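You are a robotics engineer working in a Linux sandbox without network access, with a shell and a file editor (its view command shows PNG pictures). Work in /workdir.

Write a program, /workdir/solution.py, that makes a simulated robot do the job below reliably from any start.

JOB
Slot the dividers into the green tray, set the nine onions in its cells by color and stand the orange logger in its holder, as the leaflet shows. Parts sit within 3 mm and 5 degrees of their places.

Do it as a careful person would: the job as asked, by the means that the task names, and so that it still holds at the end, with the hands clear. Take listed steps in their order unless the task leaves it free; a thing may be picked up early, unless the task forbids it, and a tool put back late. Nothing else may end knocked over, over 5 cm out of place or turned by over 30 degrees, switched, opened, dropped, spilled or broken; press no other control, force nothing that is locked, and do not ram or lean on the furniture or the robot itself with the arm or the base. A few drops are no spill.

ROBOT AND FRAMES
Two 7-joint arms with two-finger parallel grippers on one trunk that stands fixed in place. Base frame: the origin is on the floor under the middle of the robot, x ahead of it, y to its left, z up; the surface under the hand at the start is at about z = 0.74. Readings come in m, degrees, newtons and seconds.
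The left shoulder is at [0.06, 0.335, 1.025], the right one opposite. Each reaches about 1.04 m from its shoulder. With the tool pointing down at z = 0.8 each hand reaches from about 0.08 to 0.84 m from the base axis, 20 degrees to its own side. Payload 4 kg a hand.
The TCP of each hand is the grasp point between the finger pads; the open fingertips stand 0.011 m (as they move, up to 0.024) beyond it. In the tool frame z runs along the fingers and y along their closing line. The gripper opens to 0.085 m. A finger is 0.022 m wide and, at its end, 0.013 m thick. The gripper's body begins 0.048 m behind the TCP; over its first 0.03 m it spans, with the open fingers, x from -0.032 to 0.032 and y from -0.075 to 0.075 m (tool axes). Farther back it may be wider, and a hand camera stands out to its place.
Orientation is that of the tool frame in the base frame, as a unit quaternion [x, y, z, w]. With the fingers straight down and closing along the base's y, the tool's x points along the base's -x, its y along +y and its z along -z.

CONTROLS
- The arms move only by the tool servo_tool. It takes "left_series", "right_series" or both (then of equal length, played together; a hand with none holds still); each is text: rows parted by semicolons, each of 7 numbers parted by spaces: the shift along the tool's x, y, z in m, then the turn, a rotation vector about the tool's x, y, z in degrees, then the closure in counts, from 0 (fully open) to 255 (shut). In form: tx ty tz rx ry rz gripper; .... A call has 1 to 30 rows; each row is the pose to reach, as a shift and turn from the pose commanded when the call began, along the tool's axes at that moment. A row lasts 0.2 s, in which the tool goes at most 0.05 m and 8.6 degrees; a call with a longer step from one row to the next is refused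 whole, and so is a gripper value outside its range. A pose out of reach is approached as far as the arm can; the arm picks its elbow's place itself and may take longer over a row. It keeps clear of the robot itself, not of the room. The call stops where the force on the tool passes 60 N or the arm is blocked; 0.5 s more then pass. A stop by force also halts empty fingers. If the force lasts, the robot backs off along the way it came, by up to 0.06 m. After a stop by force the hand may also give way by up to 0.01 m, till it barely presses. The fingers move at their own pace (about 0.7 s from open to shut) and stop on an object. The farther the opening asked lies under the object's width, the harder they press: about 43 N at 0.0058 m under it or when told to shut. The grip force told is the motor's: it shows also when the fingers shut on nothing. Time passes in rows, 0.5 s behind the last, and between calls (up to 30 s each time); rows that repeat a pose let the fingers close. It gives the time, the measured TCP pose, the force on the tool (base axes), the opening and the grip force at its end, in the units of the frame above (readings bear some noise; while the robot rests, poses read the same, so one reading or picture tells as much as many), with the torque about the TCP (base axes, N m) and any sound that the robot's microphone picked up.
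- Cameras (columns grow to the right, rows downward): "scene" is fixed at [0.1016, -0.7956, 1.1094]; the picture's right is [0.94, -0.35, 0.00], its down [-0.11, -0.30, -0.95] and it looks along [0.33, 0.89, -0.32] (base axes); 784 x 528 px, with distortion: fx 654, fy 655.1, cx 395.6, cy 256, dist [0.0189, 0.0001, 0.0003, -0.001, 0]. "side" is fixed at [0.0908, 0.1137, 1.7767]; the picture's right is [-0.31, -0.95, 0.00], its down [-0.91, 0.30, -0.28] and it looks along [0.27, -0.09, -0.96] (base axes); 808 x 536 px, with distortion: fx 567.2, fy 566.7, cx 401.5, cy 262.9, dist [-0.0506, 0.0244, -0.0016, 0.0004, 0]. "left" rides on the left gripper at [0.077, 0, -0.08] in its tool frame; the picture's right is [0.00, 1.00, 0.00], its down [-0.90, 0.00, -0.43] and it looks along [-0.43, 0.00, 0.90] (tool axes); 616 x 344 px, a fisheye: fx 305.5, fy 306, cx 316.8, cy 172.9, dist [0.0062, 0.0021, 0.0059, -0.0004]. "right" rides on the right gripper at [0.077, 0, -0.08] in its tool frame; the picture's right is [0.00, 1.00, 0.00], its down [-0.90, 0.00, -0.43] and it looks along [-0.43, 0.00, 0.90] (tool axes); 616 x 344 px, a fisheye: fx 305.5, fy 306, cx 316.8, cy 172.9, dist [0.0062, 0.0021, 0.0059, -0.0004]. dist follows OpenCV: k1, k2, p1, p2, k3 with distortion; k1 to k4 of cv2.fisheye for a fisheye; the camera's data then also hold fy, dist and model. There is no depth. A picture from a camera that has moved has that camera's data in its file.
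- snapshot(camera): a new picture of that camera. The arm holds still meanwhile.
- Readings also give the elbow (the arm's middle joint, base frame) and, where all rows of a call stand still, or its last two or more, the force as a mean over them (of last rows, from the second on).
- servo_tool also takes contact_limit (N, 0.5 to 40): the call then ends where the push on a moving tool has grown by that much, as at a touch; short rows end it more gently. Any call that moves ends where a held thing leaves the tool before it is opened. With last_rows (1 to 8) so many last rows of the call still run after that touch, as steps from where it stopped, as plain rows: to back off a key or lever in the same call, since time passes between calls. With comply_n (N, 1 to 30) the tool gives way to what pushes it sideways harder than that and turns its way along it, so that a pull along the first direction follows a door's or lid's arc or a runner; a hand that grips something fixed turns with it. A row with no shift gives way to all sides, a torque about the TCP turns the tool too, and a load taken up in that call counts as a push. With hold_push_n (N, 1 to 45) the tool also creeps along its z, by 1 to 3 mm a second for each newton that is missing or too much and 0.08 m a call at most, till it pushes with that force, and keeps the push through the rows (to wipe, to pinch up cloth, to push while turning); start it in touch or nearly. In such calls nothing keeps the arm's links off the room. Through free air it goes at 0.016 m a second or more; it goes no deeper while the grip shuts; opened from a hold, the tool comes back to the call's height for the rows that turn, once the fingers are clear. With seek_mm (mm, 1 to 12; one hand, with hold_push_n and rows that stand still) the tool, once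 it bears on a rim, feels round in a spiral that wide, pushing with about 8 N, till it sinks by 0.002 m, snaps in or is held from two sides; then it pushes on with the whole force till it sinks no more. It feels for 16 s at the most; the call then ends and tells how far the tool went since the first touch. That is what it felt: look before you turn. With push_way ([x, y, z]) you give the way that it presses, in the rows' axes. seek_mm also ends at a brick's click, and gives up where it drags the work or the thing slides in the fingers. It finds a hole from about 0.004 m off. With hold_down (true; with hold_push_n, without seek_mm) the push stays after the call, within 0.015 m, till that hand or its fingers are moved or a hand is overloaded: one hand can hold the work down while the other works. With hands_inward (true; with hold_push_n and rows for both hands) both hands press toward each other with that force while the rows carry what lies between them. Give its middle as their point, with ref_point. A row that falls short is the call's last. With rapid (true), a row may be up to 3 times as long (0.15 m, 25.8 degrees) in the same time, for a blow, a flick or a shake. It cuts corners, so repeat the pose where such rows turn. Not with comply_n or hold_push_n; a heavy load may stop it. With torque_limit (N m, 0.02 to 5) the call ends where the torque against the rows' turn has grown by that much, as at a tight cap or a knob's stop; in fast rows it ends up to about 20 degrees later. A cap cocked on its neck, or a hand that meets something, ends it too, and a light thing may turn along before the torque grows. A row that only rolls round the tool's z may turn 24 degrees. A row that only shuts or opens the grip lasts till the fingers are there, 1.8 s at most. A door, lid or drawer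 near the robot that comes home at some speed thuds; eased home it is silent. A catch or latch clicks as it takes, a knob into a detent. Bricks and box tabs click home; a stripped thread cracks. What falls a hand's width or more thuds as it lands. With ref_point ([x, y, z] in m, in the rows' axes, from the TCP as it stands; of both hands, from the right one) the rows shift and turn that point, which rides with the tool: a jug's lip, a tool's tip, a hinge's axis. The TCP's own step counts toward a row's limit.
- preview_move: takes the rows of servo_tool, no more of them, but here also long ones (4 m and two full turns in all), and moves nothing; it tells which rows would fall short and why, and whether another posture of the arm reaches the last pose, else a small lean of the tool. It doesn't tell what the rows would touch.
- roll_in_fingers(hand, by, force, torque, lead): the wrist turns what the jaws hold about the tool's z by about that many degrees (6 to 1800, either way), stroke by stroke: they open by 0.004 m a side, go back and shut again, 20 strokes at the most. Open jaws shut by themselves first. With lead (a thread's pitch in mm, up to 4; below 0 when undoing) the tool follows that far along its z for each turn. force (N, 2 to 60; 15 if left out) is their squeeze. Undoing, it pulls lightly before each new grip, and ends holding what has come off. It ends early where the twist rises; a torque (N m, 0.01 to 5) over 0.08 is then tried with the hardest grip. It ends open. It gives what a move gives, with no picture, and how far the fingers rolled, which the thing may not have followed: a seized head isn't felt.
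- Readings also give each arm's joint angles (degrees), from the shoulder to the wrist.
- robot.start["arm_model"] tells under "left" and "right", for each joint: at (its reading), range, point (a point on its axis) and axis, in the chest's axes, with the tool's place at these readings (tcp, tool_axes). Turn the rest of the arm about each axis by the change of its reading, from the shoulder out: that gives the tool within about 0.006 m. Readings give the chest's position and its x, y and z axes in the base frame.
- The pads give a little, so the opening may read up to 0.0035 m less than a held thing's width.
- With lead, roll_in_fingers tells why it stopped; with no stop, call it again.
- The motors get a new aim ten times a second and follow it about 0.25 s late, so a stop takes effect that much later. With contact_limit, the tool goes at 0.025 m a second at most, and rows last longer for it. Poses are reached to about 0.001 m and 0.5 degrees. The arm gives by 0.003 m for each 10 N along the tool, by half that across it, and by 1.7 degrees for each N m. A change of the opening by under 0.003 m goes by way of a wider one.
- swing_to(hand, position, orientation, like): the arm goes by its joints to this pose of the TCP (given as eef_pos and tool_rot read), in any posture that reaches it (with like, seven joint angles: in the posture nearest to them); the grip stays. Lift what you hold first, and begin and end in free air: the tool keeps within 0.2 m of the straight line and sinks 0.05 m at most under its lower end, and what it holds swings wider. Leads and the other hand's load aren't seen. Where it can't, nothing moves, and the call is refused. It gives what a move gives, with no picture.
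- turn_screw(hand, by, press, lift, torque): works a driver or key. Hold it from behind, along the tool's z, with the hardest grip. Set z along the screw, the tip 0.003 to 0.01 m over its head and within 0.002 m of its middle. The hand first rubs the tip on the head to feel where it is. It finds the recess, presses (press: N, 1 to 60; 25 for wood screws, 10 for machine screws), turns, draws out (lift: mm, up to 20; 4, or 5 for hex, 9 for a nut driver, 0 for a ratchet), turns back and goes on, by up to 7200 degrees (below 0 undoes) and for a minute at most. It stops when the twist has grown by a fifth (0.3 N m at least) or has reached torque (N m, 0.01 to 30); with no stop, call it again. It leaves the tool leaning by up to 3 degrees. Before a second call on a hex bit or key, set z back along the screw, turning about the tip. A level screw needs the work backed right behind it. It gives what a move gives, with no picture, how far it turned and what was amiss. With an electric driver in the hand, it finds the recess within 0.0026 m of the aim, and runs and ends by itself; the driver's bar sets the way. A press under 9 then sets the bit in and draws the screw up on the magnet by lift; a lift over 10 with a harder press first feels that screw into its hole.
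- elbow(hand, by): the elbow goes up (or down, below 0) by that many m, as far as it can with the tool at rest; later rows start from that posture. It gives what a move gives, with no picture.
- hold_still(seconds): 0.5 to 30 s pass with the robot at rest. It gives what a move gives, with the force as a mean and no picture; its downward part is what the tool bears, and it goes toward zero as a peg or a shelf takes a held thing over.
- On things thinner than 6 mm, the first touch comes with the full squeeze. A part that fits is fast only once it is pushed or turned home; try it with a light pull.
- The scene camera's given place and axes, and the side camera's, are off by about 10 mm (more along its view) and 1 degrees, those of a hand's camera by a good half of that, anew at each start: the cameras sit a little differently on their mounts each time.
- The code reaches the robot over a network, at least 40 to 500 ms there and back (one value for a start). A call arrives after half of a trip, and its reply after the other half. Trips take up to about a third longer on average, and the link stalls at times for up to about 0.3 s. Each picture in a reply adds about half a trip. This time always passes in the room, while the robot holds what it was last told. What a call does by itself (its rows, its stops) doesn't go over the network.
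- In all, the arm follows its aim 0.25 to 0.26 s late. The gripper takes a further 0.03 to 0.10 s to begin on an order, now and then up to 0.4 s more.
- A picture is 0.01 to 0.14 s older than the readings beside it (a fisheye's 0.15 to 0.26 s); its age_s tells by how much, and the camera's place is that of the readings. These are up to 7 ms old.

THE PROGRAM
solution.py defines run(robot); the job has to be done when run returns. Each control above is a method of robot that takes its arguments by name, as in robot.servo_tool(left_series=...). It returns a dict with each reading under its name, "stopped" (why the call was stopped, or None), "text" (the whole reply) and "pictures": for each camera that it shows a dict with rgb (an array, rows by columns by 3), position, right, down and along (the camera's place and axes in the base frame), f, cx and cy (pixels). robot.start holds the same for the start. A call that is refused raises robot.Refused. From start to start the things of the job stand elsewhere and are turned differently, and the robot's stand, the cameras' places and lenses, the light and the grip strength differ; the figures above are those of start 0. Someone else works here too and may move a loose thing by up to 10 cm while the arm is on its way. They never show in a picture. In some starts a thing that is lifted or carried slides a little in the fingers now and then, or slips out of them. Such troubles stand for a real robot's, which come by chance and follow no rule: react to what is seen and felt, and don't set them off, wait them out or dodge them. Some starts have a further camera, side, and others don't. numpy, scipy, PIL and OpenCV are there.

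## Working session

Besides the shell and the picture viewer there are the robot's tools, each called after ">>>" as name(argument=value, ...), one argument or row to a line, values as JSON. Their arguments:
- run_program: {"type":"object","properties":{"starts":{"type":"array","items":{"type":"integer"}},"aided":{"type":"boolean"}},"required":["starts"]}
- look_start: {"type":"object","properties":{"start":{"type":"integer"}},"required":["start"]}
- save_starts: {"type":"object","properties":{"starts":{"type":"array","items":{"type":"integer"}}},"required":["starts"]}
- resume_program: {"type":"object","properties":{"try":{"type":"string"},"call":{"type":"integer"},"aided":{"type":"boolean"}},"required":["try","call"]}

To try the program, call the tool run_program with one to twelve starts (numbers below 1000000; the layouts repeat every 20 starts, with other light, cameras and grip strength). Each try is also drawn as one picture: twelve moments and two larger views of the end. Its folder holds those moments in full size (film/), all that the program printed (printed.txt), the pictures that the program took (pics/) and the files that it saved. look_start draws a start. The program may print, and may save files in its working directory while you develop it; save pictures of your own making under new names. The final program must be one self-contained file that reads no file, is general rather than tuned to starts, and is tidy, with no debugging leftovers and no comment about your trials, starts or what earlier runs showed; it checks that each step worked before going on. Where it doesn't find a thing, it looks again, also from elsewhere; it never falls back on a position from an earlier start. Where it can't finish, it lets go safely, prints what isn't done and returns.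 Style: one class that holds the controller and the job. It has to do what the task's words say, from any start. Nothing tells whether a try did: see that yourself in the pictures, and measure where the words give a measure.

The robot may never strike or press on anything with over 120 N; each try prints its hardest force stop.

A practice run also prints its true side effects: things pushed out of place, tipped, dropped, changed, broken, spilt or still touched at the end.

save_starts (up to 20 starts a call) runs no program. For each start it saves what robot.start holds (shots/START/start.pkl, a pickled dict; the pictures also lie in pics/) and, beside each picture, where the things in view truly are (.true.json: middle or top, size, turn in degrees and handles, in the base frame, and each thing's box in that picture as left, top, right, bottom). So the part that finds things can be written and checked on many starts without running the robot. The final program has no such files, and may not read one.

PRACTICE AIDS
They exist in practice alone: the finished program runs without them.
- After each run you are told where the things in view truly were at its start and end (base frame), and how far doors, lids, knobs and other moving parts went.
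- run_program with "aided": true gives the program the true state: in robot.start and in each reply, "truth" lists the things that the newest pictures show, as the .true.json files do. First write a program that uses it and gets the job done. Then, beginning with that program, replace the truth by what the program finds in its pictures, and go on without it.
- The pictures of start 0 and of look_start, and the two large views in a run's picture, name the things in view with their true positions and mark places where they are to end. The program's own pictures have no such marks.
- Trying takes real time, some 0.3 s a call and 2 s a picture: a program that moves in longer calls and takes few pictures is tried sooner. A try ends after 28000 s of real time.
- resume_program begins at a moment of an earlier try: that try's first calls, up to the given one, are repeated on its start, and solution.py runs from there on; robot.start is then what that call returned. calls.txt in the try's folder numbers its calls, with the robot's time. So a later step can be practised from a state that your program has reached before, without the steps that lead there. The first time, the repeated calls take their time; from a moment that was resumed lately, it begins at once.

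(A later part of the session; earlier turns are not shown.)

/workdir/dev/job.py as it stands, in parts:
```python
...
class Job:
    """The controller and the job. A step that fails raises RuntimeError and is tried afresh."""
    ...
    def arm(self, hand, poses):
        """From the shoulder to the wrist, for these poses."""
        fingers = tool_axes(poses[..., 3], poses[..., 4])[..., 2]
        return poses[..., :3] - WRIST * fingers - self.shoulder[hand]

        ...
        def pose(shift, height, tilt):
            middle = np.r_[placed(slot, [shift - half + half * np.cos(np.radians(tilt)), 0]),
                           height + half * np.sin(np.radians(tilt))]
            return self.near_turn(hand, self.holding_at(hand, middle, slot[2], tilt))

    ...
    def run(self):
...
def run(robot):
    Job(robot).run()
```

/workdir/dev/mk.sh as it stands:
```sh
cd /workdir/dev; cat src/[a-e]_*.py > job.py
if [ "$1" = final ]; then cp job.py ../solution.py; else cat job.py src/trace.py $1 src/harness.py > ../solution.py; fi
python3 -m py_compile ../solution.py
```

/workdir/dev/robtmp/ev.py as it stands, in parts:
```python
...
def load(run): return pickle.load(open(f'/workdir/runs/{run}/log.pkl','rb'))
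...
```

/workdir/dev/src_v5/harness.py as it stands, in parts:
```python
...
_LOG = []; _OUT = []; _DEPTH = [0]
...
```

>>> run_program(
  starts=[1000,1021,1042,1063,1084,1105,1126,1147,1168,1189,1210,1231],
)

```text
start 1000: the program ran to its end; ended at 866 s after 418 calls; force stops 0; side effects: none; picture: runs/037_start1000/film.png
truly, at the start (base frame, m): trial tray middle [0.398, 0.107, 0.758], turned 88.0 degrees; white divider middle [0.374, 0.356, 0.766], turned -16.0 degrees; blue divider middle [0.393, 0.426, 0.766], turned -16.0 degrees; white divider middle [0.364, 0.322, 0.766], turned -16.0 degrees; blue divider middle [0.383, 0.391, 0.766], turned -16.0 degrees; humidity logger middle [0.528, 0.33, 0.769], turned 43.0 degrees; small white onion middle [0.386, -0.232, 0.761], turned -94.0 degrees; small brown onion middle [0.49, -0.328, 0.762], turned -83.0 degrees; small red onion middle [0.292, -0.09, 0.761], turned -109.0 degrees; small brown onion middle [0.496, -0.097, 0.762], turned -11.0 degrees; small red onion middle [0.267, -0.35, 0.761], turned -101.0 degrees; small white onion middle [0.502, -0.182, 0.761], turned 119.0 degrees; small red onion middle [0.392, -0.312, 0.761], turned -81.0 degrees; small white onion middle [0.386, -0.109, 0.761], turned 173.0 degrees; small brown onion middle [0.278, -0.202, 0.762], turned 48.0 degrees; leaflet middle [0.752, 0.022, 0.873], turned -93.0 degrees
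truly, at the end (base frame, m): trial tray middle [0.4, 0.103, 0.758], turned 88.0 degrees; white divider middle [0.352, 0.089, 0.761], turned -92.0 degrees; blue divider middle [0.39, 0.128, 0.761], turned -2.0 degrees; white divider middle [0.426, 0.087, 0.761], turned -92.0 degrees; blue divider middle [0.388, 0.048, 0.761], turned -2.0 degrees; humidity logger middle [0.314, 0.228, 0.774], turned -7.0 degrees; small white onion middle [0.459, 0.005, 0.766], turned -75.0 degrees; small brown onion middle [0.462, 0.086, 0.767], turned -44.0 degrees; small red onion middle [0.313, 0.009, 0.766], turned -92.0 degrees; small brown onion middle [0.319, 0.171, 0.767], turned -14.0 degrees; small red onion middle [0.389, 0.087, 0.766], turned -74.0 degrees; small white onion middle [0.314, 0.091, 0.766], turned 126.0 degrees; small red onion middle [0.466, 0.165, 0.766], turned -42.0 degrees; small white onion middle [0.393, 0.168, 0.766], turned 179.0 degrees; small brown onion middle [0.387, 0.008, 0.767], turned 76.0 degrees; air nozzle middle [0.369, 0.621, 0.763], turned 180.0 degrees
truly, parts that move: brown mailer left inner wall turns from 90 (shut) to 0 (open) degrees: 0 at the start, 0 to 0 on the way, 0 at the end

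start 1021: the program ran to its end; ended at 901 s after 428 calls; force stops 0; side effects: none; picture: runs/037_start1021/film.png
truly, at the start (base frame, m): trial tray middle [0.382, 0.074, 0.758], turned -90.0 degrees; white divider middle [0.399, 0.358, 0.766], turned 18.0 degrees; blue divider middle [0.377, 0.427, 0.766], turned 18.0 degrees; white divider middle [0.41, 0.324, 0.766], turned 18.0 degrees; blue divider middle [0.388, 0.393, 0.766], turned 18.0 degrees; humidity logger middle [0.611, 0.401, 0.769], turned 59.0 degrees; small white onion middle [0.38, -0.195, 0.761], turned -104.0 degrees; small brown onion middle [0.471, -0.275, 0.762], turned -88.0 degrees; small red onion middle [0.282, -0.113, 0.761], turned 124.0 degrees; small brown onion middle [0.474, -0.149, 0.762], turned 23.0 degrees; small red onion middle [0.272, -0.325, 0.761], turned 52.0 degrees; small white onion middle [0.587, -0.209, 0.761], turned 112.0 degrees; small red onion middle [0.378, -0.322, 0.761], turned -12.0 degrees; small white onion middle [0.367, -0.113, 0.761], turned 136.0 degrees; small brown onion middle [0.288, -0.202, 0.762], turned 63.0 degrees; leaflet middle [0.693, 0.08, 0.873], turned -87.0 degrees
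truly, at the end (base frame, m): trial tray middle [0.383, 0.072, 0.758], turned -90.0 degrees; white divider middle [0.357, 0.087, 0.761], turned -90.0 degrees; blue divider middle [0.394, 0.047, 0.761], turned 0.0 degrees; white divider middle [0.431, 0.087, 0.761], turned -90.0 degrees; blue divider middle [0.394, 0.127, 0.761], turned 0.0 degrees; humidity logger middle [0.472, -0.051, 0.774], turned -26.0 degrees; small white onion middle [0.468, 0.087, 0.766], turned -83.0 degrees; small brown onion middle [0.469, 0.006, 0.767], turned -58.0 degrees; small red onion middle [0.469, 0.166, 0.766], turned 122.0 degrees; small brown onion middle [0.32, 0.087, 0.767], turned 44.0 degrees; small red onion middle [0.395, 0.087, 0.766], turned 81.0 degrees; small white onion middle [0.321, 0.168, 0.766], turned 63.0 degrees; small red onion middle [0.32, 0.008, 0.766], turned 29.0 degrees; small white onion middle [0.393, 0.006, 0.766], turned 137.0 degrees; small brown onion middle [0.393, 0.167, 0.767], turned 91.0 degrees; air nozzle middle [0.369, 0.621, 0.763], turned 180.0 degrees
truly, parts that move: brown mailer left inner wall turns from 90 (shut) to 0 (open) degrees: 0 at the start, 0 to 0 on the way, 0 at the end

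start 1042: the program ran to its end; ended at 799 s after 401 calls; force stops 0; side effects: none; picture: runs/037_start1042/film.png
truly, at the start (base frame, m): trial tray middle [0.49, 0.008, 0.758], turned 2.0 degrees; white divider middle [0.443, 0.329, 0.766], turned 36.0 degrees; blue divider middle [0.401, 0.387, 0.766], turned 36.0 degrees; white divider middle [0.463, 0.3, 0.766], turned 36.0 degrees; blue divider middle [0.422, 0.358, 0.766], turned 36.0 degrees; humidity logger middle [0.622, 0.28, 0.769], turned 180.0 degrees; small white onion middle [0.472, -0.252, 0.761], turned -107.0 degrees; small brown onion middle [0.539, -0.345, 0.762], turned -113.0 degrees; small red onion middle [0.292, -0.173, 0.761], turned 58.0 degrees; small brown onion middle [0.486, -0.169, 0.762], turned 16.0 degrees; small red onion middle [0.416, -0.427, 0.761], turned 159.0 degrees; small white onion middle [0.702, -0.23, 0.761], turned 124.0 degrees; small red onion middle [0.405, -0.332, 0.761], turned 64.0 degrees; small white onion middle [0.397, -0.205, 0.761], turned 3.0 degrees; small brown onion middle [0.328, -0.291, 0.762], turned -166.0 degrees; wooden comb stand middle [0.432, 0.344, 0.75], turned -54.0 degrees
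truly, at the end (base frame, m): trial tray middle [0.494, 0.005, 0.758], turned 2.0 degrees; white divider middle [0.48, -0.022, 0.761], turned 2.0 degrees; blue divider middle [0.518, 0.017, 0.761], turned -88.0 degrees; white divider middle [0.477, 0.053, 0.761], turned 2.0 degrees; blue divider middle [0.438, 0.014, 0.761], turned -88.0 degrees; humidity logger middle [0.612, 0.101, 0.774], turned -171.0 degrees; small white onion middle [0.475, 0.089, 0.766], turned -66.0 degrees; small brown onion middle [0.556, 0.092, 0.767], turned -61.0 degrees; small red onion middle [0.561, -0.054, 0.766], turned 79.0 degrees; small brown onion middle [0.399, 0.013, 0.767], turned 7.0 degrees; small red onion middle [0.395, 0.085, 0.766], turned -140.0 degrees; small white onion middle [0.401, -0.062, 0.766], turned 165.0 degrees; small red onion middle [0.478, 0.016, 0.766], turned 115.0 degrees; small white onion middle [0.557, 0.02, 0.766], turned 35.0 degrees; small brown onion middle [0.481, -0.059, 0.767], turned -125.0 degrees; driver module middle [0.364, 0.571, 0.764], turned -90.0 degrees
truly, parts that move: brown mailer left inner wall turns from 90 (shut) to 0 (open) degrees: 0 at the start, 0 to 0 on the way, 0 at the end

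start 1063: the program ran to its end; ended at 1062 s after 423 calls; force stops 0; side effects: none; picture: runs/037_start1063/film.png
truly, at the start (base frame, m): trial tray middle [0.354, 0.13, 0.758], turned -94.0 degrees; white divider middle [0.354, 0.398, 0.766], turned -29.0 degrees; blue divider middle [0.389, 0.461, 0.766], turned -29.0 degrees; white divider middle [0.337, 0.366, 0.766], turned -29.0 degrees; blue divider middle [0.371, 0.43, 0.766], turned -29.0 degrees; humidity logger middle [0.525, 0.221, 0.769], turned -90.0 degrees; small white onion middle [0.392, -0.182, 0.761], turned -94.0 degrees; small brown onion middle [0.565, -0.21, 0.762], turned -76.0 degrees; small red onion middle [0.302, -0.093, 0.761], turned 116.0 degrees; small brown onion middle [0.533, 0.013, 0.762], turned 8.0 degrees; small red onion middle [0.276, -0.205, 0.761], turned 133.0 degrees; small white onion middle [0.525, -0.091, 0.761], turned 124.0 degrees; small red onion middle [0.516, -0.293, 0.761], turned -119.0 degrees; small white onion middle [0.437, -0.087, 0.761], turned 139.0 degrees; small brown onion middle [0.373, -0.253, 0.762], turned 69.0 degrees; wooden comb stand middle [0.363, 0.414, 0.75], turned -119.0 degrees
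truly, at the end (base frame, m): trial tray middle [0.355, 0.126, 0.758], turned -94.0 degrees; white divider middle [0.33, 0.144, 0.761], turned -94.0 degrees; blue divider middle [0.364, 0.101, 0.761], turned -4.0 degrees; white divider middle [0.404, 0.138, 0.761], turned -94.0 degrees; blue divider middle [0.37, 0.181, 0.761], turned -4.0 degrees; humidity logger middle [0.436, -0.002, 0.774], turned -140.0 degrees; small white onion middle [0.361, 0.061, 0.766], turned -79.0 degrees; small brown onion middle [0.373, 0.221, 0.767], turned -49.0 degrees; small red onion middle [0.288, 0.067, 0.766], turned 113.0 degrees; small brown onion middle [0.436, 0.056, 0.767], turned -7.0 degrees; small red onion middle [0.446, 0.215, 0.766], turned 158.0 degrees; small white onion middle [0.441, 0.135, 0.766], turned 119.0 degrees; small red onion middle [0.367, 0.14, 0.766], turned -91.0 degrees; small white onion middle [0.3, 0.226, 0.766], turned 146.0 degrees; small brown onion middle [0.292, 0.146, 0.767], turned 96.0 degrees; brown mailer left inner wall middle [0.363, -0.556, 0.741], turned to 0.0 degrees (shut 90.0, open 0.0)
truly, parts that move: brown mailer left inner wall turns from 90 (shut) to 0 (open) degrees: 0 at the start, 0 to 0 on the way, 0 at the end; brown mailer left back ear turns from 90 (shut) to 0 (open) degrees: 0 at the start, 0 to 0 on the way, 0 at the end

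start 1084: the program ran to its end; ended at 1219 s after 498 calls; force stops 0; side effects: none; picture: runs/037_start1084/film.png
truly, at the start (base frame, m): trial tray middle [0.37, 0.119, 0.758], turned 174.0 degrees; white divider middle [0.379, 0.361, 0.766], turned 24.0 degrees; blue divider middle [0.349, 0.427, 0.766], turned 24.0 degrees; white divider middle [0.394, 0.328, 0.766], turned 24.0 degrees; blue divider middle [0.364, 0.394, 0.766], turned 24.0 degrees; humidity logger middle [0.583, 0.346, 0.769], turned 30.0 degrees; small white onion middle [0.4, -0.188, 0.761], turned 104.0 degrees; small brown onion middle [0.454, -0.269, 0.762], turned -102.0 degrees; small red onion middle [0.293, -0.074, 0.761], turned 121.0 degrees; small brown onion middle [0.478, -0.108, 0.762], turned 31.0 degrees; small red onion middle [0.26, -0.246, 0.761], turned 85.0 degrees; small white onion middle [0.548, -0.206, 0.761], turned -70.0 degrees; small red onion middle [0.326, -0.232, 0.761], turned 179.0 degrees; small white onion middle [0.385, -0.092, 0.761], turned 143.0 degrees; small brown onion middle [0.253, -0.157, 0.762], turned 54.0 degrees; leaflet middle [0.729, 0.044, 0.873], turned -92.0 degrees
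truly, at the end (base frame, m): trial tray middle [0.381, 0.116, 0.758], turned 173.0 degrees; white divider middle [0.391, 0.067, 0.761], turned -7.0 degrees; blue divider middle [0.356, 0.109, 0.761], turned -97.0 degrees; white divider middle [0.4, 0.14, 0.761], turned -7.0 degrees; blue divider middle [0.435, 0.099, 0.761], turned -97.0 degrees; humidity logger middle [0.25, 0.042, 0.774], turned -11.0 degrees; small white onion middle [0.485, 0.169, 0.766], turned 126.0 degrees; small brown onion middle [0.406, 0.178, 0.767], turned -70.0 degrees; small red onion middle [0.325, 0.189, 0.766], turned 127.0 degrees; small brown onion middle [0.475, 0.094, 0.767], turned 25.0 degrees; small red onion middle [0.467, 0.02, 0.766], turned 59.0 degrees; small white onion middle [0.387, 0.031, 0.766], turned 2.0 degrees; small red onion middle [0.396, 0.103, 0.766], turned -177.0 degrees; small white onion middle [0.316, 0.114, 0.766], turned 138.0 degrees; small brown onion middle [0.306, 0.04, 0.767], turned 68.0 degrees; brown mailer left inner wall middle [0.363, -0.556, 0.741], turned to 0.0 degrees (shut 90.0, open 0.0)
truly, parts that move: brown mailer left inner wall turns from 90 (shut) to 0 (open) degrees: 0 at the start, 0 to 0 on the way, 0 at the end
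A step failed: the white divider slipped out of the fingers.
A step failed: the white divider would not go into its slot.

start 1105: the program ran to its end; ended at 2228 s after 1158 calls; force stops 0; side effects: none; picture: runs/037_start1105/film.png
truly, at the start (base frame, m): trial tray middle [0.355, 0.16, 0.758], turned -87.0 degrees; white divider middle [0.347, 0.425, 0.766], turned -15.0 degrees; blue divider middle [0.366, 0.495, 0.766], turned -15.0 degrees; white divider middle [0.337, 0.39, 0.766], turned -15.0 degrees; blue divider middle [0.356, 0.46, 0.766], turned -15.0 degrees; humidity logger middle [0.517, 0.303, 0.769], turned -17.0 degrees; small white onion middle [0.39, -0.137, 0.761], turned -139.0 degrees; small brown onion middle [0.459, -0.283, 0.762], turned -126.0 degrees; small red onion middle [0.269, -0.075, 0.761], turned 150.0 degrees; small brown onion middle [0.452, -0.041, 0.762], turned 4.0 degrees; small red onion middle [0.285, -0.338, 0.761], turned 90.0 degrees; small white onion middle [0.548, -0.144, 0.761], turned 127.0 degrees; small red onion middle [0.359, -0.28, 0.761], turned -7.0 degrees; small white onion middle [0.357, -0.042, 0.761], turned -83.0 degrees; small brown onion middle [0.301, -0.208, 0.762], turned 74.0 degrees; leaflet middle [0.732, 0.26, 0.873], turned -101.0 degrees
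truly, at the end (base frame, m): trial tray middle [0.357, 0.156, 0.758], turned -87.0 degrees; white divider middle [0.33, 0.171, 0.761], turned -87.0 degrees; blue divider middle [0.369, 0.132, 0.761], turned 3.0 degrees; white divider middle [0.403, 0.175, 0.761], turned -87.0 degrees; blue divider middle [0.364, 0.212, 0.761], turned 3.0 degrees; humidity logger middle [0.452, 0.04, 0.774], turned -66.0 degrees; small white onion middle [0.441, 0.176, 0.766], turned -126.0 degrees; small brown onion middle [0.445, 0.095, 0.767], turned -92.0 degrees; small red onion middle [0.269, -0.075, 0.761], turned 150.0 degrees; small brown onion middle [0.293, 0.168, 0.767], turned 7.0 degrees; small red onion middle [0.285, -0.338, 0.761], turned 90.0 degrees; small white onion middle [0.289, 0.248, 0.766], turned 151.0 degrees; small red onion middle [0.359, -0.28, 0.761], turned -7.0 degrees; small white onion middle [0.357, -0.042, 0.761], turned -83.0 degrees; small brown onion middle [0.301, -0.208, 0.762], turned 74.0 degrees; brown mailer left inner wall middle [0.363, -0.556, 0.741], turned to 0.0 degrees (shut 90.0, open 0.0)
truly, parts that move: brown mailer left inner wall turns from 90 (shut) to 0 (open) degrees: 0 at the start, 0 to 0 on the way, 0 at the end
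uld not get to its place.
A step failed: the left arm could not get to its place.
A step failed: the left arm could not get to its place.
A step failed: the left arm could not get to its place.
A step failed: the left arm could not get to its place.
A step failed: the left arm could not get to its place.
A step failed: the left arm could not get to its place.
A step failed: the left arm could not get to its place.
A step failed: the left arm could not get to its place.
A step failed: the left arm could not get to its place.
A step failed: the left arm could not get to its place.
A step failed: the left arm could not get to its place.
A step failed: the left arm could not get to its place.
A step failed: the left arm could not get to its place.
A step failed: the left arm could not get to its place.
A step failed: the left arm could not get to its place.
A step failed: the left arm could not get to its place.
A step failed: the left arm could not get to its place.
A step failed: the left arm could not get to its place.
A step failed: the left arm could not get to its place.
A step failed: the left arm could not get to its place.
A step failed: the left arm could not get to its place.
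A step failed: the left arm could not get to its place.
A step failed: the left arm could not get to its place.
A step failed: the left arm could not get to its place.
A step failed: the left arm could not get to its place.
A step failed: the left arm could not get to its place.
A step failed: the left arm could not get to its place.
A step failed: the left arm could not get to its place.
A step failed: the left arm could not get to its place.
A step failed: the left arm could not get to its place.
A step failed: the left arm could not get to its place.
A step failed: the left arm could not get to its place.
A step failed: the left arm could not get to its place.
A step failed: the left arm could not get to its place.
A step failed: the left arm could not get to its place.
A step failed: the left arm could not get to its place.
Not done: the red onion at -80, 74 mm in the tray; the left arm could not get to its place.
Not done: the white onion at 80, 0 mm in the tray; the left arm could not get to its place.
Not done: the red onion at 0, 0 mm in the tray; the left arm could not get to its place.
Not done: the brown onion at -80, 0 mm in the tray; the left arm could not get to its place.
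Not done: the red onion at 80, -74 mm in the tray; the left arm could not get to its place.

start 1126: the program ran to its end; ended at 1100 s after 532 calls; force stops 0; side effects: none; picture: runs/037_start1126/film.png
truly, at the start (base frame, m): trial tray middle [0.365, 0.18, 0.758], turned -87.0 degrees; white divider middle [0.42, 0.439, 0.766], turned 8.0 degrees; blue divider middle [0.411, 0.51, 0.766], turned 8.0 degrees; white divider middle [0.425, 0.403, 0.766], turned 8.0 degrees; blue divider middle [0.415, 0.475, 0.766], turned 8.0 degrees; humidity logger middle [0.553, 0.277, 0.769], turned -110.0 degrees; small white onion middle [0.393, -0.129, 0.761], turned -15.0 degrees; small brown onion middle [0.498, -0.188, 0.762], turned -122.0 degrees; small red onion middle [0.259, -0.013, 0.761], turned 148.0 degrees; small brown onion middle [0.575, 0.077, 0.762], turned 51.0 degrees; small red onion middle [0.264, -0.276, 0.761], turned -19.0 degrees; small white onion middle [0.528, -0.015, 0.761], turned -178.0 degrees; small red onion middle [0.431, -0.27, 0.761], turned 27.0 degrees; small white onion middle [0.426, -0.039, 0.761], turned 149.0 degrees; small brown onion middle [0.298, -0.101, 0.762], turned 24.0 degrees; wooden comb stand middle [0.418, 0.457, 0.75], turned -82.0 degrees
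truly, at the end (base frame, m): trial tray middle [0.369, 0.176, 0.758], turned -87.0 degrees; white divider middle [0.416, 0.195, 0.761], turned -87.0 degrees; blue divider middle [0.381, 0.153, 0.761], turned 3.0 degrees; white divider middle [0.342, 0.19, 0.761], turned -87.0 degrees; blue divider middle [0.377, 0.232, 0.761], turned 3.0 degrees; humidity logger middle [0.466, 0.06, 0.774], turned -149.0 degrees; small white onion middle [0.3, 0.269, 0.766], turned -101.0 degrees; small brown onion middle [0.374, 0.273, 0.767], turned -98.0 degrees; small red onion middle [0.448, 0.277, 0.766], turned 171.0 degrees; small brown onion middle [0.304, 0.189, 0.767], turned 55.0 degrees; small red onion middle [0.31, 0.109, 0.766], turned 13.0 degrees; small white onion middle [0.384, 0.113, 0.766], turned -176.0 degrees; small red onion middle [0.378, 0.192, 0.766], turned -40.0 degrees; small white onion middle [0.452, 0.196, 0.766], turned 161.0 degrees; small brown onion middle [0.458, 0.117, 0.767], turned 46.0 degrees; brown mailer left outer wall middle [0.363, -0.575, 0.741], turned to -0.0 degrees (shut 90.0, open 0.0)
truly, parts that move: brown mailer left outer wall turns from 90 (shut) to 0 (open) degrees: -0 at the start, -0 to -0 on the way, -0 at the end; brown mailer left inner wall turns from 90 (shut) to 0 (open) degrees: 0 at the start, 0 to 0 on the way, 0 at the end; brown mailer left front ear turns from 90 (shut) to 0 (open) degrees: -0 at the start, -0 to -0 on the way, -0 at the end
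A step failed: the red onion is off its place.
A step failed: the red onion is off its place.
A step failed: the white onion is off its place.

start 1147: the program ran to its end; ended at 1063 s after 456 calls; force stops 0; side effects: none; picture: runs/037_start1147/film.png
truly, at the start (base frame, m): trial tray middle [0.538, 0.11, 0.758], turned -87.0 degrees; white divider middle [0.495, 0.366, 0.766], turned 5.0 degrees; blue divider middle [0.489, 0.438, 0.766], turned 5.0 degrees; white divider middle [0.499, 0.33, 0.766], turned 5.0 degrees; blue divider middle [0.492, 0.402, 0.766], turned 5.0 degrees; humidity logger middle [0.777, 0.331, 0.769], turned -133.0 degrees; small white onion middle [0.436, -0.218, 0.761], turned -118.0 degrees; small brown onion middle [0.574, -0.302, 0.762], turned -96.0 degrees; small red onion middle [0.38, -0.103, 0.761], turned -151.0 degrees; small brown onion middle [0.545, -0.09, 0.762], turned -8.0 degrees; small red onion middle [0.454, -0.402, 0.761], turned 169.0 degrees; small white onion middle [0.666, -0.153, 0.761], turned 176.0 degrees; small red onion middle [0.386, -0.313, 0.761], turned -26.0 degrees; small white onion middle [0.469, -0.108, 0.761], turned 65.0 degrees; small brown onion middle [0.356, -0.198, 0.762], turned 90.0 degrees; wooden comb stand middle [0.494, 0.384, 0.75], turned -85.0 degrees
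truly, at the end (base frame, m): trial tray middle [0.54, 0.108, 0.758], turned -87.0 degrees; white divider middle [0.513, 0.122, 0.761], turned -87.0 degrees; blue divider middle [0.552, 0.084, 0.761], turned 3.0 degrees; white divider middle [0.587, 0.126, 0.761], turned -87.0 degrees; blue divider middle [0.548, 0.164, 0.761], turned 3.0 degrees; humidity logger middle [0.637, -0.009, 0.774], turned 175.0 degrees; small white onion middle [0.472, 0.2, 0.766], turned -94.0 degrees; small brown onion middle [0.477, 0.119, 0.767], turned -52.0 degrees; small red onion middle [0.618, 0.208, 0.766], turned -139.0 degrees; small brown onion middle [0.629, 0.049, 0.767], turned -5.0 degrees; small red onion middle [0.55, 0.123, 0.766], turned -137.0 degrees; small white onion middle [0.554, 0.045, 0.766], turned -179.0 degrees; small red onion middle [0.48, 0.04, 0.766], turned 18.0 degrees; small white onion middle [0.624, 0.128, 0.766], turned 77.0 degrees; small brown onion middle [0.546, 0.205, 0.767], turned 113.0 degrees; driver module middle [0.414, 0.621, 0.764], turned -90.0 degrees
truly, parts that move: brown mailer left inner wall turns from 90 (shut) to 0 (open) degrees: 0 at the start, 0 to 0 on the way, 0 at the end
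A step failed: the logger would not go into its place.

start 1168: the program ran to its end; ended at 835 s after 405 calls; force stops 0; side effects: none; picture: runs/037_start1168/film.png
truly, at the start (base frame, m): trial tray middle [0.43, 0.117, 0.758], turned -90.0 degrees; white divider middle [0.352, 0.352, 0.766], turned -20.0 degrees; blue divider middle [0.377, 0.419, 0.766], turned -20.0 degrees; white divider middle [0.339, 0.318, 0.766], turned -20.0 degrees; blue divider middle [0.364, 0.386, 0.766], turned -20.0 degrees; humidity logger middle [0.507, 0.289, 0.769], turned 58.0 degrees; small white onion middle [0.352, -0.248, 0.761], turned -101.0 degrees; small brown onion middle [0.549, -0.205, 0.762], turned -102.0 degrees; small red onion middle [0.278, -0.111, 0.761], turned 161.0 degrees; small brown onion middle [0.5, -0.111, 0.762], turned 24.0 degrees; small red onion middle [0.316, -0.405, 0.761], turned 80.0 degrees; small white onion middle [0.465, -0.236, 0.761], turned 117.0 degrees; small red onion middle [0.547, -0.366, 0.761], turned 140.0 degrees; small white onion middle [0.368, -0.105, 0.761], turned 121.0 degrees; small brown onion middle [0.275, -0.209, 0.762], turned 64.0 degrees; leaflet middle [0.735, -0.031, 0.873], turned -96.0 degrees
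truly, at the end (base frame, m): trial tray middle [0.432, 0.114, 0.758], turned -91.0 degrees; white divider middle [0.48, 0.129, 0.761], turned -91.0 degrees; blue divider middle [0.443, 0.089, 0.761], turned -1.0 degrees; white divider middle [0.406, 0.13, 0.761], turned -91.0 degrees; blue divider middle [0.443, 0.169, 0.761], turned -1.0 degrees; humidity logger middle [0.52, -0.009, 0.774], turned 79.0 degrees; small white onion middle [0.369, 0.211, 0.766], turned -80.0 degrees; small brown onion middle [0.516, 0.048, 0.767], turned -102.0 degrees; small red onion middle [0.517, 0.209, 0.766], turned 179.0 degrees; small brown onion middle [0.37, 0.131, 0.767], turned 35.0 degrees; small red onion middle [0.444, 0.129, 0.766], turned 140.0 degrees; small white onion middle [0.442, 0.051, 0.766], turned 126.0 degrees; small red onion middle [0.368, 0.05, 0.766], turned 180.0 degrees; small white onion middle [0.517, 0.129, 0.766], turned 121.0 degrees; small brown onion middle [0.443, 0.21, 0.767], turned 92.0 degrees; air nozzle middle [0.369, 0.621, 0.763], turned 180.0 degrees
truly, parts that move: brown mailer left inner wall turns from 90 (shut) to 0 (open) degrees: 0 at the start, 0 to 0 on the way, 0 at the end

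start 1189: the program ran to its end; ended at 872 s after 401 calls; force stops 0; side effects: none; picture: runs/037_start1189/film.png
truly, at the start (base frame, m): trial tray middle [0.404, 0.114, 0.758], turned -171.0 degrees; white divider middle [0.422, 0.345, 0.766], turned 17.0 degrees; blue divider middle [0.401, 0.414, 0.766], turned 17.0 degrees; white divider middle [0.432, 0.31, 0.766], turned 17.0 degrees; blue divider middle [0.411, 0.379, 0.766], turned 17.0 degrees; humidity logger middle [0.589, 0.304, 0.769], turned 146.0 degrees; small white onion middle [0.391, -0.229, 0.761], turned -97.0 degrees; small brown onion middle [0.472, -0.234, 0.762], turned -108.0 degrees; small red onion middle [0.266, -0.108, 0.761], turned 147.0 degrees; small brown onion middle [0.474, -0.146, 0.762], turned 27.0 degrees; small red onion middle [0.326, -0.381, 0.761], turned -120.0 degrees; small white onion middle [0.639, -0.229, 0.761], turned 73.0 degrees; small red onion middle [0.406, -0.397, 0.761], turned 63.0 degrees; small white onion middle [0.361, -0.129, 0.761], turned 155.0 degrees; small brown onion middle [0.305, -0.214, 0.762], turned 66.0 degrees; leaflet middle [0.764, 0.116, 0.873], turned -91.0 degrees
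truly, at the end (base frame, m): trial tray middle [0.41, 0.113, 0.758], turned -171.0 degrees; white divider middle [0.422, 0.141, 0.761], turned 8.0 degrees; blue divider middle [0.388, 0.098, 0.761], turned -81.0 degrees; white divider middle [0.433, 0.068, 0.761], turned 8.0 degrees; blue divider middle [0.467, 0.11, 0.761], turned -81.0 degrees; humidity logger middle [0.303, 0.006, 0.774], turned 147.0 degrees; small white onion middle [0.496, 0.189, 0.766], turned -60.0 degrees; small brown onion middle [0.506, 0.116, 0.767], turned -61.0 degrees; small red onion middle [0.517, 0.042, 0.766], turned 167.0 degrees; small brown onion middle [0.416, 0.178, 0.767], turned 65.0 degrees; small red onion middle [0.337, 0.166, 0.766], turned -53.0 degrees; small white onion middle [0.349, 0.092, 0.766], turned 120.0 degrees; small red onion middle [0.428, 0.104, 0.766], turned 131.0 degrees; small white onion middle [0.439, 0.031, 0.766], turned 174.0 degrees; small brown onion middle [0.359, 0.02, 0.767], turned 95.0 degrees; air nozzle middle [0.369, 0.621, 0.763], turned 180.0 degrees
truly, parts that move: brown mailer left inner wall turns from 90 (shut) to 0 (open) degrees: 0 at the start, 0 to 0 on the way, 0 at the end

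start 1210: the program ran to its end; ended at 1003 s after 491 calls; force stops 0; side effects: none; picture: runs/037_start1210/film.png
truly, at the start (base frame, m): trial tray middle [0.538, 0.129, 0.758], turned -91.0 degrees; white divider middle [0.5, 0.409, 0.766], turned 32.0 degrees; blue divider middle [0.462, 0.47, 0.766], turned 32.0 degrees; white divider middle [0.519, 0.378, 0.766], turned 32.0 degrees; blue divider middle [0.481, 0.44, 0.766], turned 32.0 degrees; humidity logger middle [0.701, 0.461, 0.769], turned 48.0 degrees; small white onion middle [0.474, -0.166, 0.761], turned -100.0 degrees; small brown onion middle [0.607, -0.23, 0.762], turned -72.0 degrees; small red onion middle [0.391, -0.066, 0.761], turned 143.0 degrees; small brown onion middle [0.597, -0.069, 0.762], turned 5.0 degrees; small red onion middle [0.358, -0.329, 0.761], turned 117.0 degrees; small white onion middle [0.633, -0.148, 0.761], turned 92.0 degrees; small red onion middle [0.518, -0.275, 0.761], turned 44.0 degrees; small white onion middle [0.482, -0.066, 0.761], turned 143.0 degrees; small brown onion middle [0.388, -0.15, 0.762], turned 153.0 degrees; wooden comb stand middle [0.49, 0.424, 0.75], turned -58.0 degrees
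truly, at the end (base frame, m): trial tray middle [0.542, 0.124, 0.758], turned -92.0 degrees; white divider middle [0.59, 0.138, 0.761], turned -92.0 degrees; blue divider middle [0.552, 0.099, 0.761], turned -2.0 degrees; white divider middle [0.517, 0.141, 0.761], turned -92.0 degrees; blue divider middle [0.555, 0.179, 0.761], turned -2.0 degrees; humidity logger middle [0.628, 0.0, 0.774], turned -12.0 degrees; small white onion middle [0.482, 0.223, 0.766], turned -93.0 degrees; small brown onion middle [0.478, 0.142, 0.767], turned -43.0 degrees; small red onion middle [0.63, 0.217, 0.766], turned -49.0 degrees; small brown onion middle [0.557, 0.219, 0.767], turned -82.0 degrees; small red onion middle [0.476, 0.062, 0.766], turned 156.0 degrees; small white onion middle [0.552, 0.059, 0.766], turned 110.0 degrees; small red onion middle [0.554, 0.141, 0.766], turned 73.0 degrees; small white onion middle [0.627, 0.138, 0.766], turned 140.0 degrees; small brown onion middle [0.623, 0.055, 0.767], turned 170.0 degrees; driver module middle [0.414, 0.671, 0.764], turned -90.0 degrees
truly, parts that move: brown mailer left front ear turns from 90 (shut) to 0 (open) degrees: -0 at the start, -0 to -0 on the way, -0 at the end; brown mailer left inner wall turns from 90 (shut) to 0 (open) degrees: 0 at the start, 0 to 0 on the way, 0 at the end
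A step failed: the brown onion is off its place.
A step failed: the fingers met something above the brown onion.
A step failed: the red onion is off its place.

start 1231: the program ran to its end; ended at 1012 s after 432 calls; force stops 0; side effects: none; picture: runs/037_start1231/film.png
truly, at the start (base frame, m): trial tray middle [0.416, 0.137, 0.758], turned -94.0 degrees; white divider middle [0.425, 0.394, 0.766], turned -20.0 degrees; blue divider middle [0.45, 0.462, 0.766], turned -20.0 degrees; white divider middle [0.412, 0.36, 0.766], turned -20.0 degrees; blue divider middle [0.437, 0.428, 0.766], turned -20.0 degrees; humidity logger middle [0.693, 0.285, 0.769], turned 164.0 degrees; small white onion middle [0.444, -0.246, 0.761], turned -77.0 degrees; small brown onion middle [0.554, -0.245, 0.762], turned -69.0 degrees; small red onion middle [0.351, -0.071, 0.761], turned 149.0 degrees; small brown onion middle [0.527, -0.059, 0.762], turned 31.0 degrees; small red onion middle [0.335, -0.293, 0.761], turned -151.0 degrees; small white onion middle [0.531, -0.138, 0.761], turned 159.0 degrees; small red onion middle [0.5, -0.365, 0.761], turned 81.0 degrees; small white onion middle [0.437, -0.079, 0.761], turned 160.0 degrees; small brown onion middle [0.36, -0.181, 0.762], turned 171.0 degrees; wooden comb stand middle [0.431, 0.411, 0.75], turned -110.0 degrees
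truly, at the end (base frame, m): trial tray middle [0.417, 0.134, 0.758], turned -94.0 degrees; white divider middle [0.467, 0.146, 0.761], turned -94.0 degrees; blue divider middle [0.427, 0.109, 0.761], turned -4.0 degrees; white divider middle [0.393, 0.152, 0.761], turned -94.0 degrees; blue divider middle [0.433, 0.189, 0.761], turned -4.0 degrees; humidity logger middle [0.497, 0.006, 0.774], turned -166.0 degrees; small white onion middle [0.504, 0.142, 0.766], turned -51.0 degrees; small brown onion middle [0.497, 0.063, 0.767], turned -104.0 degrees; small red onion middle [0.35, 0.075, 0.766], turned 146.0 degrees; small brown onion middle [0.436, 0.229, 0.767], turned 7.0 degrees; small red onion middle [0.51, 0.223, 0.766], turned -126.0 degrees; small white onion middle [0.362, 0.234, 0.766], turned 166.0 degrees; small red onion middle [0.429, 0.15, 0.766], turned 118.0 degrees; small white onion middle [0.424, 0.071, 0.766], turned 165.0 degrees; small brown onion middle [0.356, 0.154, 0.767], turned 177.0 degrees; driver module middle [0.364, 0.671, 0.764], turned -90.0 degrees
truly, parts that move: brown mailer left inner wall turns from 90 (shut) to 0 (open) degrees: 0 at the start, 0 to 0 on the way, 0 at the end
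```

```bash
cd /workdir/runs/037_start1105; uniq -c printed.txt | head; head -3 calls.txt; sed -n '255,330p' calls.txt | cut -c1-150 | awk '{printf "%s | ", $0} END {print ""}' | cut -c1-3500
```

```text
     61 A step failed: the left arm could not get to its place.
      1 Not done: the red onion at -80, 74 mm in the tray; the left arm could not get to its place.
      1 Not done: the white onion at 80, 0 mm in the tray; the left arm could not get to its place.
      1 Not done: the red onion at 0, 0 mm in the tray; the left arm could not get to its place.
      1 Not done: the brown onion at -80, 0 mm in the tray; the left arm could not get to its place.
      1 Not done: the red onion at 80, -74 mm in the tray; the left arm could not get to its place.
1 4.0 s servo_tool
2 7.6 s servo_tool
3 11.2 s servo_tool
255 531.6 s servo_tool | 256 531.7 s snapshot | 257 536.5 s servo_tool | 258 536.5 s snapshot | 259 539.8 s servo_tool | 260 541.6 s servo_tool | 261 542.6 s elbow | 262 543.4 s servo_tool | 263 544.3 s elbow | 264 545.2 s servo_tool | 265 546.1 s elbow | 266 548.7 s servo_tool | 267 552.1 s elbow | 268 552.2 s snapshot | 269 555.9 s servo_tool | 270 556.0 s snapshot | 271 563.7 s servo_tool | 272 563.8 s snapshot | 273 569.7 s servo_tool | 274 569.8 s snapshot | 275 573.9 s servo_tool | 276 574.0 s snapshot | 277 577.2 s servo_tool | 278 579.0 s servo_tool | 279 580.0 s elbow | 280 580.9 s servo_tool | 281 581.8 s elbow | 282 582.7 s servo_tool | 283 583.6 s elbow | 284 586.2 s servo_tool | 285 589.2 s elbow | 286 589.4 s snapshot | 287 593.5 s servo_tool | 288 593.6 s snapshot | 289 602.2 s servo_tool | 290 602.3 s snapshot | 291 608.9 s servo_tool | 292 609.0 s snapshot | 293 613.6 s servo_tool | 294 613.7 s snapshot | 295 617.2 s servo_tool | 296 618.9 s servo_tool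 | 297 619.9 s elbow | 298 620.7 s servo_tool | 299 621.6 s elbow | 300 622.4 s servo_tool | 301 623.4 s elbow | 302 625.4 s servo_tool | 303 627.6 s elbow | 304 627.7 s snapshot | 305 631.3 s servo_tool | 306 633.1 s servo_tool | 307 634.1 s elbow | 308 634.9 s servo_tool | 309 635.9 s elbow | 310 636.7 s servo_tool | 311 637.6 s elbow | 312 639.3 s servo_tool | 313 641.4 s elbow | 314 641.5 s snapshot | 315 644.4 s servo_tool | 316 646.2 s servo_tool | 317 647.4 s elbow | 318 648.2 s servo_tool | 319 649.1 s elbow | 320 649.9 s servo_tool | 321 650.9 s elbow | 322 652.7 s servo_tool | 323 655.0 s elbow | 324 655.1 s snapshot | 325 658.0 s servo_tool | 326 658.1 s snapshot | 327 662.4 s servo_tool | 328 662.5 s snapshot | 329 666.1 s servo_tool | 330 668.0 s servo_tool | 
```

View /workdir/runs/037_start1105/film.png

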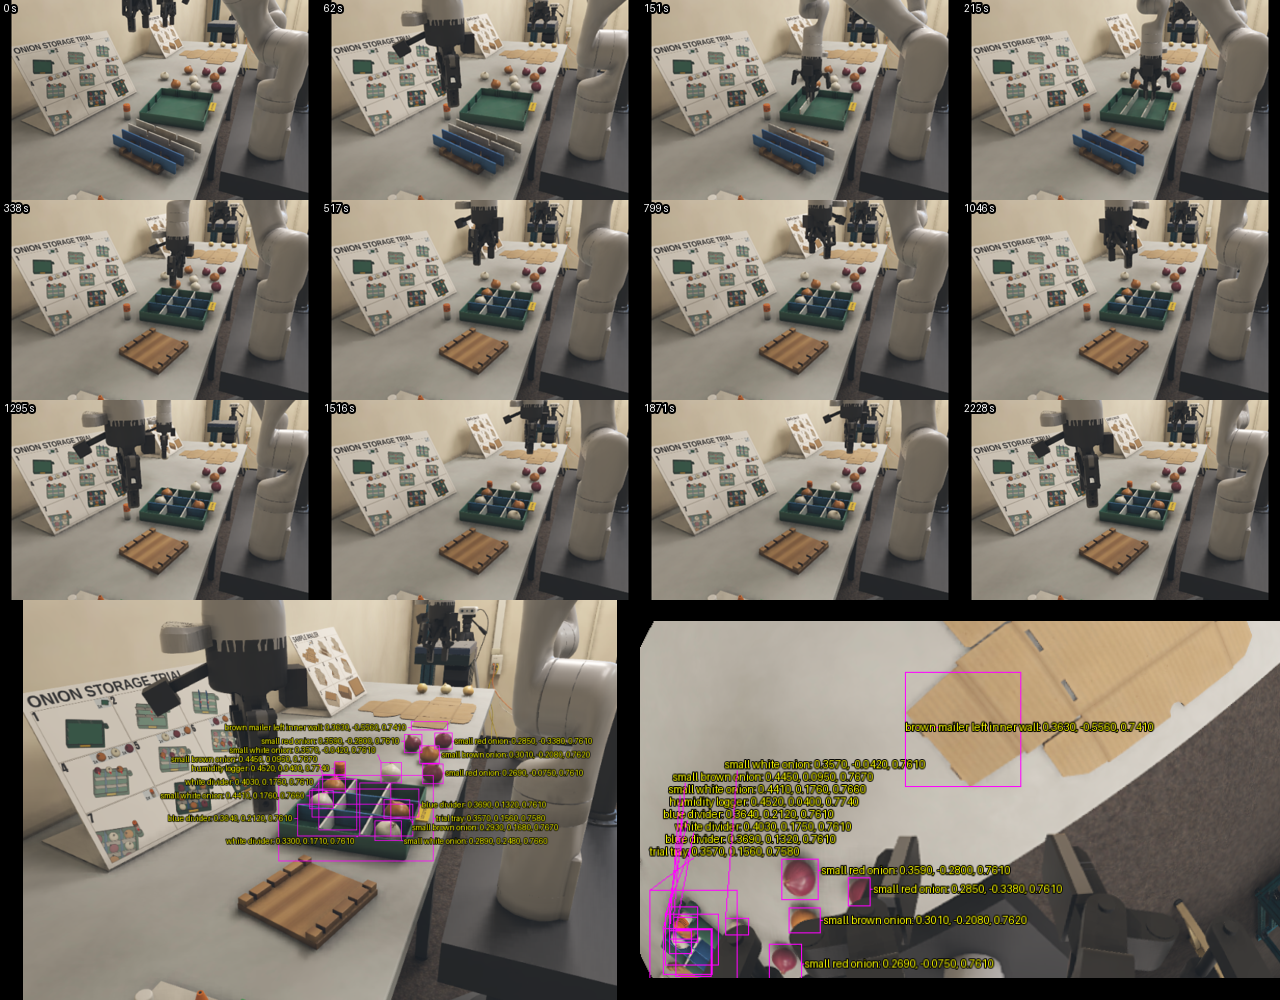

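```bash
cd /workdir/dev; cat > x8.py <<'E'

def EXPERIMENT(j):
    old = Job.travel
    def travel(self, hand, goal):
        try: return old(self, hand, goal)
        except RuntimeError as e:
            if 'could not get' not in str(e): raise
            print(hand, 'goal', goal, 'pose', self.pose[hand], 'arm', self.arm(hand, goal))
            for n, k, r in _LOG[-6:]:
                if n == 'servo_tool': print(r['text'][:420].replace('\n', ' '))
            raise KeyboardInterrupt
    Job.travel = travel
    j.run()
E
sh mk.sh x8.py
```

```text
(no output)
```

>>> run_program(
  starts=[1105],
)

```text
start 1105: the program ran to its end; ended at 352 s after 171 calls; force stops 0; side effects: none; picture: runs/038_start1105/film.png
truly, at the start (base frame, m): trial tray middle [0.355, 0.16, 0.758], turned -87.0 degrees; white divider middle [0.347, 0.425, 0.766], turned -15.0 degrees; blue divider middle [0.366, 0.495, 0.766], turned -15.0 degrees; white divider middle [0.337, 0.39, 0.766], turned -15.0 degrees; blue divider middle [0.356, 0.46, 0.766], turned -15.0 degrees; humidity logger middle [0.517, 0.303, 0.769], turned -17.0 degrees; small white onion middle [0.39, -0.137, 0.761], turned -139.0 degrees; small brown onion middle [0.459, -0.283, 0.762], turned -126.0 degrees; small red onion middle [0.269, -0.075, 0.761], turned 150.0 degrees; small brown onion middle [0.452, -0.041, 0.762], turned 4.0 degrees; small red onion middle [0.285, -0.338, 0.761], turned 90.0 degrees; small white onion middle [0.548, -0.144, 0.761], turned 127.0 degrees; small red onion middle [0.359, -0.28, 0.761], turned -7.0 degrees; small white onion middle [0.357, -0.042, 0.761], turned -83.0 degrees; small brown onion middle [0.301, -0.208, 0.762], turned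 74.0 degrees; leaflet middle [0.732, 0.26, 0.873], turned -101.0 degrees
truly, at the end (base frame, m): trial tray middle [0.357, 0.157, 0.758], turned -87.0 degrees; white divider middle [0.33, 0.171, 0.761], turned -87.0 degrees; blue divider middle [0.369, 0.134, 0.761], turned 3.0 degrees; white divider middle [0.404, 0.175, 0.761], turned -87.0 degrees; blue divider middle [0.364, 0.213, 0.761], turned 3.0 degrees; humidity logger middle [0.517, 0.303, 0.769], turned -17.0 degrees; small white onion middle [0.39, -0.137, 0.761], turned -139.0 degrees; small brown onion middle [0.459, -0.283, 0.762], turned -126.0 degrees; small red onion middle [0.269, -0.075, 0.761], turned 150.0 degrees; small brown onion middle [0.452, -0.041, 0.762], turned 4.0 degrees; small red onion middle [0.285, -0.338, 0.761], turned 90.0 degrees; small white onion middle [0.548, -0.144, 0.761], turned 127.0 degrees; small red onion middle [0.359, -0.28, 0.761], turned -7.0 degrees; small white onion middle [0.357, -0.042, 0.761], turned -83.0 degrees; small brown onion middle [0.301, -0.208, 0.762], turned 74.0 degrees; brown mailer left inner wall middle [0.363, -0.556, 0.741], turned to 0.0 degrees (shut 90.0, open 0.0)
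truly, parts that move: brown mailer left inner wall turns from 90 (shut) to 0 (open) degrees: 0 at the start, 0 to 0 on the way, 0 at the end
left goal [  0.4296  -0.024    0.88   140.       0.    ] pose [   0.4244    0.0328    0.8915 -218.6471   -0.6219] arm [ 0.3659 -0.3503  0.1653]
clock: 347.7 left_eef_pos: [0.422, 0.0341, 0.8912] left_tool_rot: [0.943, -0.334, -0.002, 0.004] left_wrist_force: [-0.9, -0.5, 0.6] left_moment: [-0.01, 0.02, 0.02] left_finger_gap: 0.0851 left_gripper_force: 0.0 left_joint angles: [175.2, -64.8, 89.5, 97.3, 64.7, 87.0, -53.0] left_elbow: [0.4397, 0.3523, 1.2069] left hand out of reach, approached as far as the arm can: row 4 (row 4: joint 1 at its end (1 is at the 
clock: 349.7 left_eef_pos: [0.4235, 0.0336, 0.8917] left_tool_rot: [0.943, -0.334, -0.001, 0.003] left_wrist_force: [-0.9, -0.9, 0.5] left_moment: [0.01, 0.02, 0.01] left_finger_gap: 0.0851 left_gripper_force: 0.0 left_joint angles: [175.3, -60.6, 94.7, 97.0, 60.9, 82.2, -50.0] left_elbow: [0.4231, 0.3471, 1.2379] left hand out of reach, approached as far as the arm can: row 1 (row 1: joint 1 at its end (1 is at the 
clock: 351.4 left_eef_pos: [0.4244, 0.0326, 0.8916] left_tool_rot: [0.944, -0.331, 0.004, 0.005] left_wrist_force: [0.3, -0.1, -0.2] left_moment: [0.01, 0.02, 0.01] left_finger_gap: 0.0851 left_gripper_force: 0.0 left_joint angles: [175.1, -60.4, 94.7, 97.4, 61.2, 81.6, -50.7] left_elbow: [0.4221, 0.3454, 1.2374] left hand out of reach, approached as far as the arm can: row 1 (row 1: joint 1 at its end (1 is at the s
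CRASH KeyboardInterrupt() ['    ~~~~~~~~~~~^^^^^^^^^^^^^^^^^^^^^^^^^^^^', '  File "solution.py", line 1596, in travel']
calls 172 secs 446 fails []
```

```bash
cd /workdir/dev; grep -E "#[0-9]+ l" /workdir/runs/038_start1105/trace.txt | sed -E 's/ F \[.*gap [0-9.]+//; s/^ +//; s/STOP.*//' | awk 'NR<=26 || NR%9==0' | head -42; python3 - <<'E'
import pickle,numpy as np
L=pickle.load(open('/workdir/runs/038_start1105/log.pkl','rb')); m=L[0][2]['arm_model']['left']
for k in m: print(k,np.round(m[k],3).tolist())
E
cat > t71.py <<'E'
# joint 2 sign flips in all traced runs
import glob,re,os
for d in sorted(glob.glob('/workdir/runs/0[123]*')):
    if not os.path.exists(d+'/trace.txt') or int(os.path.basename(d)[:3])<17: continue
    J={'l':[],'r':[]}
    for m in re.finditer(r'#\d+ ([lr]).* J \[(.*?)\]',open(d+'/trace.txt').read()): J[m[1]].append([int(x) for x in m[2].split()])
    for h in J:
        if J[h] and (min(j[1] for j in J[h])<0 or max(abs(j[0]) for j in J[h])>115): print(os.path.basename(d),h,'j2 min',min(j[1] for j in J[h]),'j1',min(j[0] for j in J[h]),max(j[0] for j in J[h]),end=' | ')
E
python3 t71.py
```

```text
#1 l t4 [0.4037, 0.4329, 1.0078] J [103 -24 100 105  26  72  53] 
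#2 l t8 [0.3552, 0.5545, 0.9584] J [102 -19 131 108  16  60 -15] 
#10 l t24 [0.4687, 0.1903, 0.9998] J [ 164  -24  134   93   18   71 -124] 
#12 l t26 [0.4696, 0.3308, 1.0018] J [ 140  -22  129   97   18   70 -105] 
#14 l t30 [0.4706, 0.2192, 0.9998] J [148 -33 108  95  32  76 -55] 
#16 l t38 [0.3551, 0.5545, 0.9608] J [ 88 -30 104 109  32  67 -34] 
#27 l t65 [0.4089, 0.153, 0.9105] J [ 165  -29  126  110   28   55 -116] 
#29 l t69 [0.3854, 0.2224, 0.9695] J [137 -37  88 112  39  73 -36] 
#30 l elbow t71 [0.3853, 0.2214, 0.9695] J [146 -16 120 112  16  61  -7] 
#32 l t73 [0.3342, 0.1242, 0.9112] J [167 -24 119 118  27  52 -37] 
#34 l t77 [0.4103, 0.155, 0.9108] J [155 -47  97 110  50  71  41] 
#35 l elbow t79 [0.4105, 0.1549, 0.9108] J [169 -26 133 110  24  54  69] 
#37 l t104 [0.4104, 0.155, 0.9107] J [169 -26 133 110  24  54  69] 
#38 l t109 [0.2973, 0.1721, 0.9103] J [159 -13 121 128  16  46 -52] 
#40 l t111 [0.4437, 0.1816, 0.9112] J [162 -31 128 106  29  57 -50] 
#42 l t112 [0.4436, 0.1817, 0.9112] J [162 -31 128 106  29  57 -50] 
#43 l t115 [0.3708, 0.4354, 0.9089] J [108 -25 114 121  29  52   4] 
#45 l t119 [0.3739, 0.3815, 0.9087] J [116 -23 114 123  27  51  -4] 
#47 l t121 [0.3738, 0.3816, 0.9086] J [116 -23 114 123  27  51  -4] 
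#48 l t123 [0.34, 0.3886, 0.8801] J [123 -27 120 124  32  54  -9] 
#49 l t124 [0.3405, 0.3902, 0.8232] J [131 -34 129 128  42  45 -18] 
#50 l t127 [0.3406, 0.3908, 0.7843] J [136 -39 136 130  50  39 -24] 
#51 l t129 [0.3406, 0.3908, 0.7842] J [136 -39 136 130  50  39 -24] 
#52 l t131 [0.3409, 0.3897, 0.814] J [133 -35 132 128  43  44 -18] 
#53 l t133 [0.3418, 0.3894, 0.8796] J [124 -28 120 124  32  54  -9] 
#54 l t136 [0.4024, 0.1381, 0.9103] J [160 -40 106 110  43  64  16] 
#56 l t138 [0.4013, 0.1757, 0.8418] J [169 -45 118 113  52  64   9] 
#66 l t162 [0.4436, 0.1788, 0.9096] J [163 -31 128 106  29  57 -50] 
#80 l t180 [0.3472, 0.4252, 0.8255] J [119 -32 127 132  45  36 -10] 
#90 l t205 [0.3286, 0.171, 0.7792] J [169 -44 126 133  66  38  -8] 
#102 l t225 [0.3698, 0.0898, 0.9103] J [168 -40 107 110  43  64   8] 
#114 l t245 [0.3669, 0.4953, 0.8143] J [110 -39 125 125  50  42  -4] 
#124 l t269 [0.3675, 0.1333, 0.8133] J [170 -44 121 121  54  47 -86] 
#137 l t290 [0.3705, 0.4408, 0.9114] J [118 -18 132 120  18  49  19] 
#148 l t310 [0.3945, 0.2141, 0.9101] J [159 -21 133 117  20  50 -41] 
#158 l t335 [0.3599, 0.2491, 0.9098] J [135 -47  85 124  50  71  13] 
#170 l t351 [0.4244, 0.0326, 0.8916] J [175 -60  95  97  61  82 -51] 
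at [132.83, -44.94, 78.97, 90.63, 44.36, 97.31, 128.86]
range [[-175.0, 175.0], [-126.0, 126.0], [-175.0, 175.0], [2.0, 145.0], [-175.0, 175.0], [-117.0, 117.0], [-175.0, 175.0]]
point [[0.06, 0.33, -0.128], [0.064, 0.326, 0.0], [0.17, 0.431, 0.149], [0.267, 0.538, 0.302], [0.393, 0.374, 0.333], [0.458, 0.292, 0.347], [0.458, 0.292, 0.179]]
axis [[0.0, 0.0, -1.0], [0.733, -0.68, 0.0], [0.48, 0.518, 0.708], [0.613, 0.379, -0.693], [0.622, -0.772, 0.127], [0.779, 0.628, 0.0], [0.0, -0.0, -1.0]]
028_start706 l j2 min -50 j1 87 173 | 038_start1105 l j2 min -65 j1 88 175 | Traceback (most recent call last):
  File "<stdin>", line 3, in <module>
    return _wrapfunc(a, 'round', decimals=decimals, out=out)
    return _wrapit(obj, method, *args, **kwds)
    result = getattr(arr, method)(*args, **kwds)
numpy._core._exceptions._UFuncOutputCastingError: Cannot cast ufunc 'multiply' output from dtype('float64') to dtype('bool') with casting rule 'same_kind'
```

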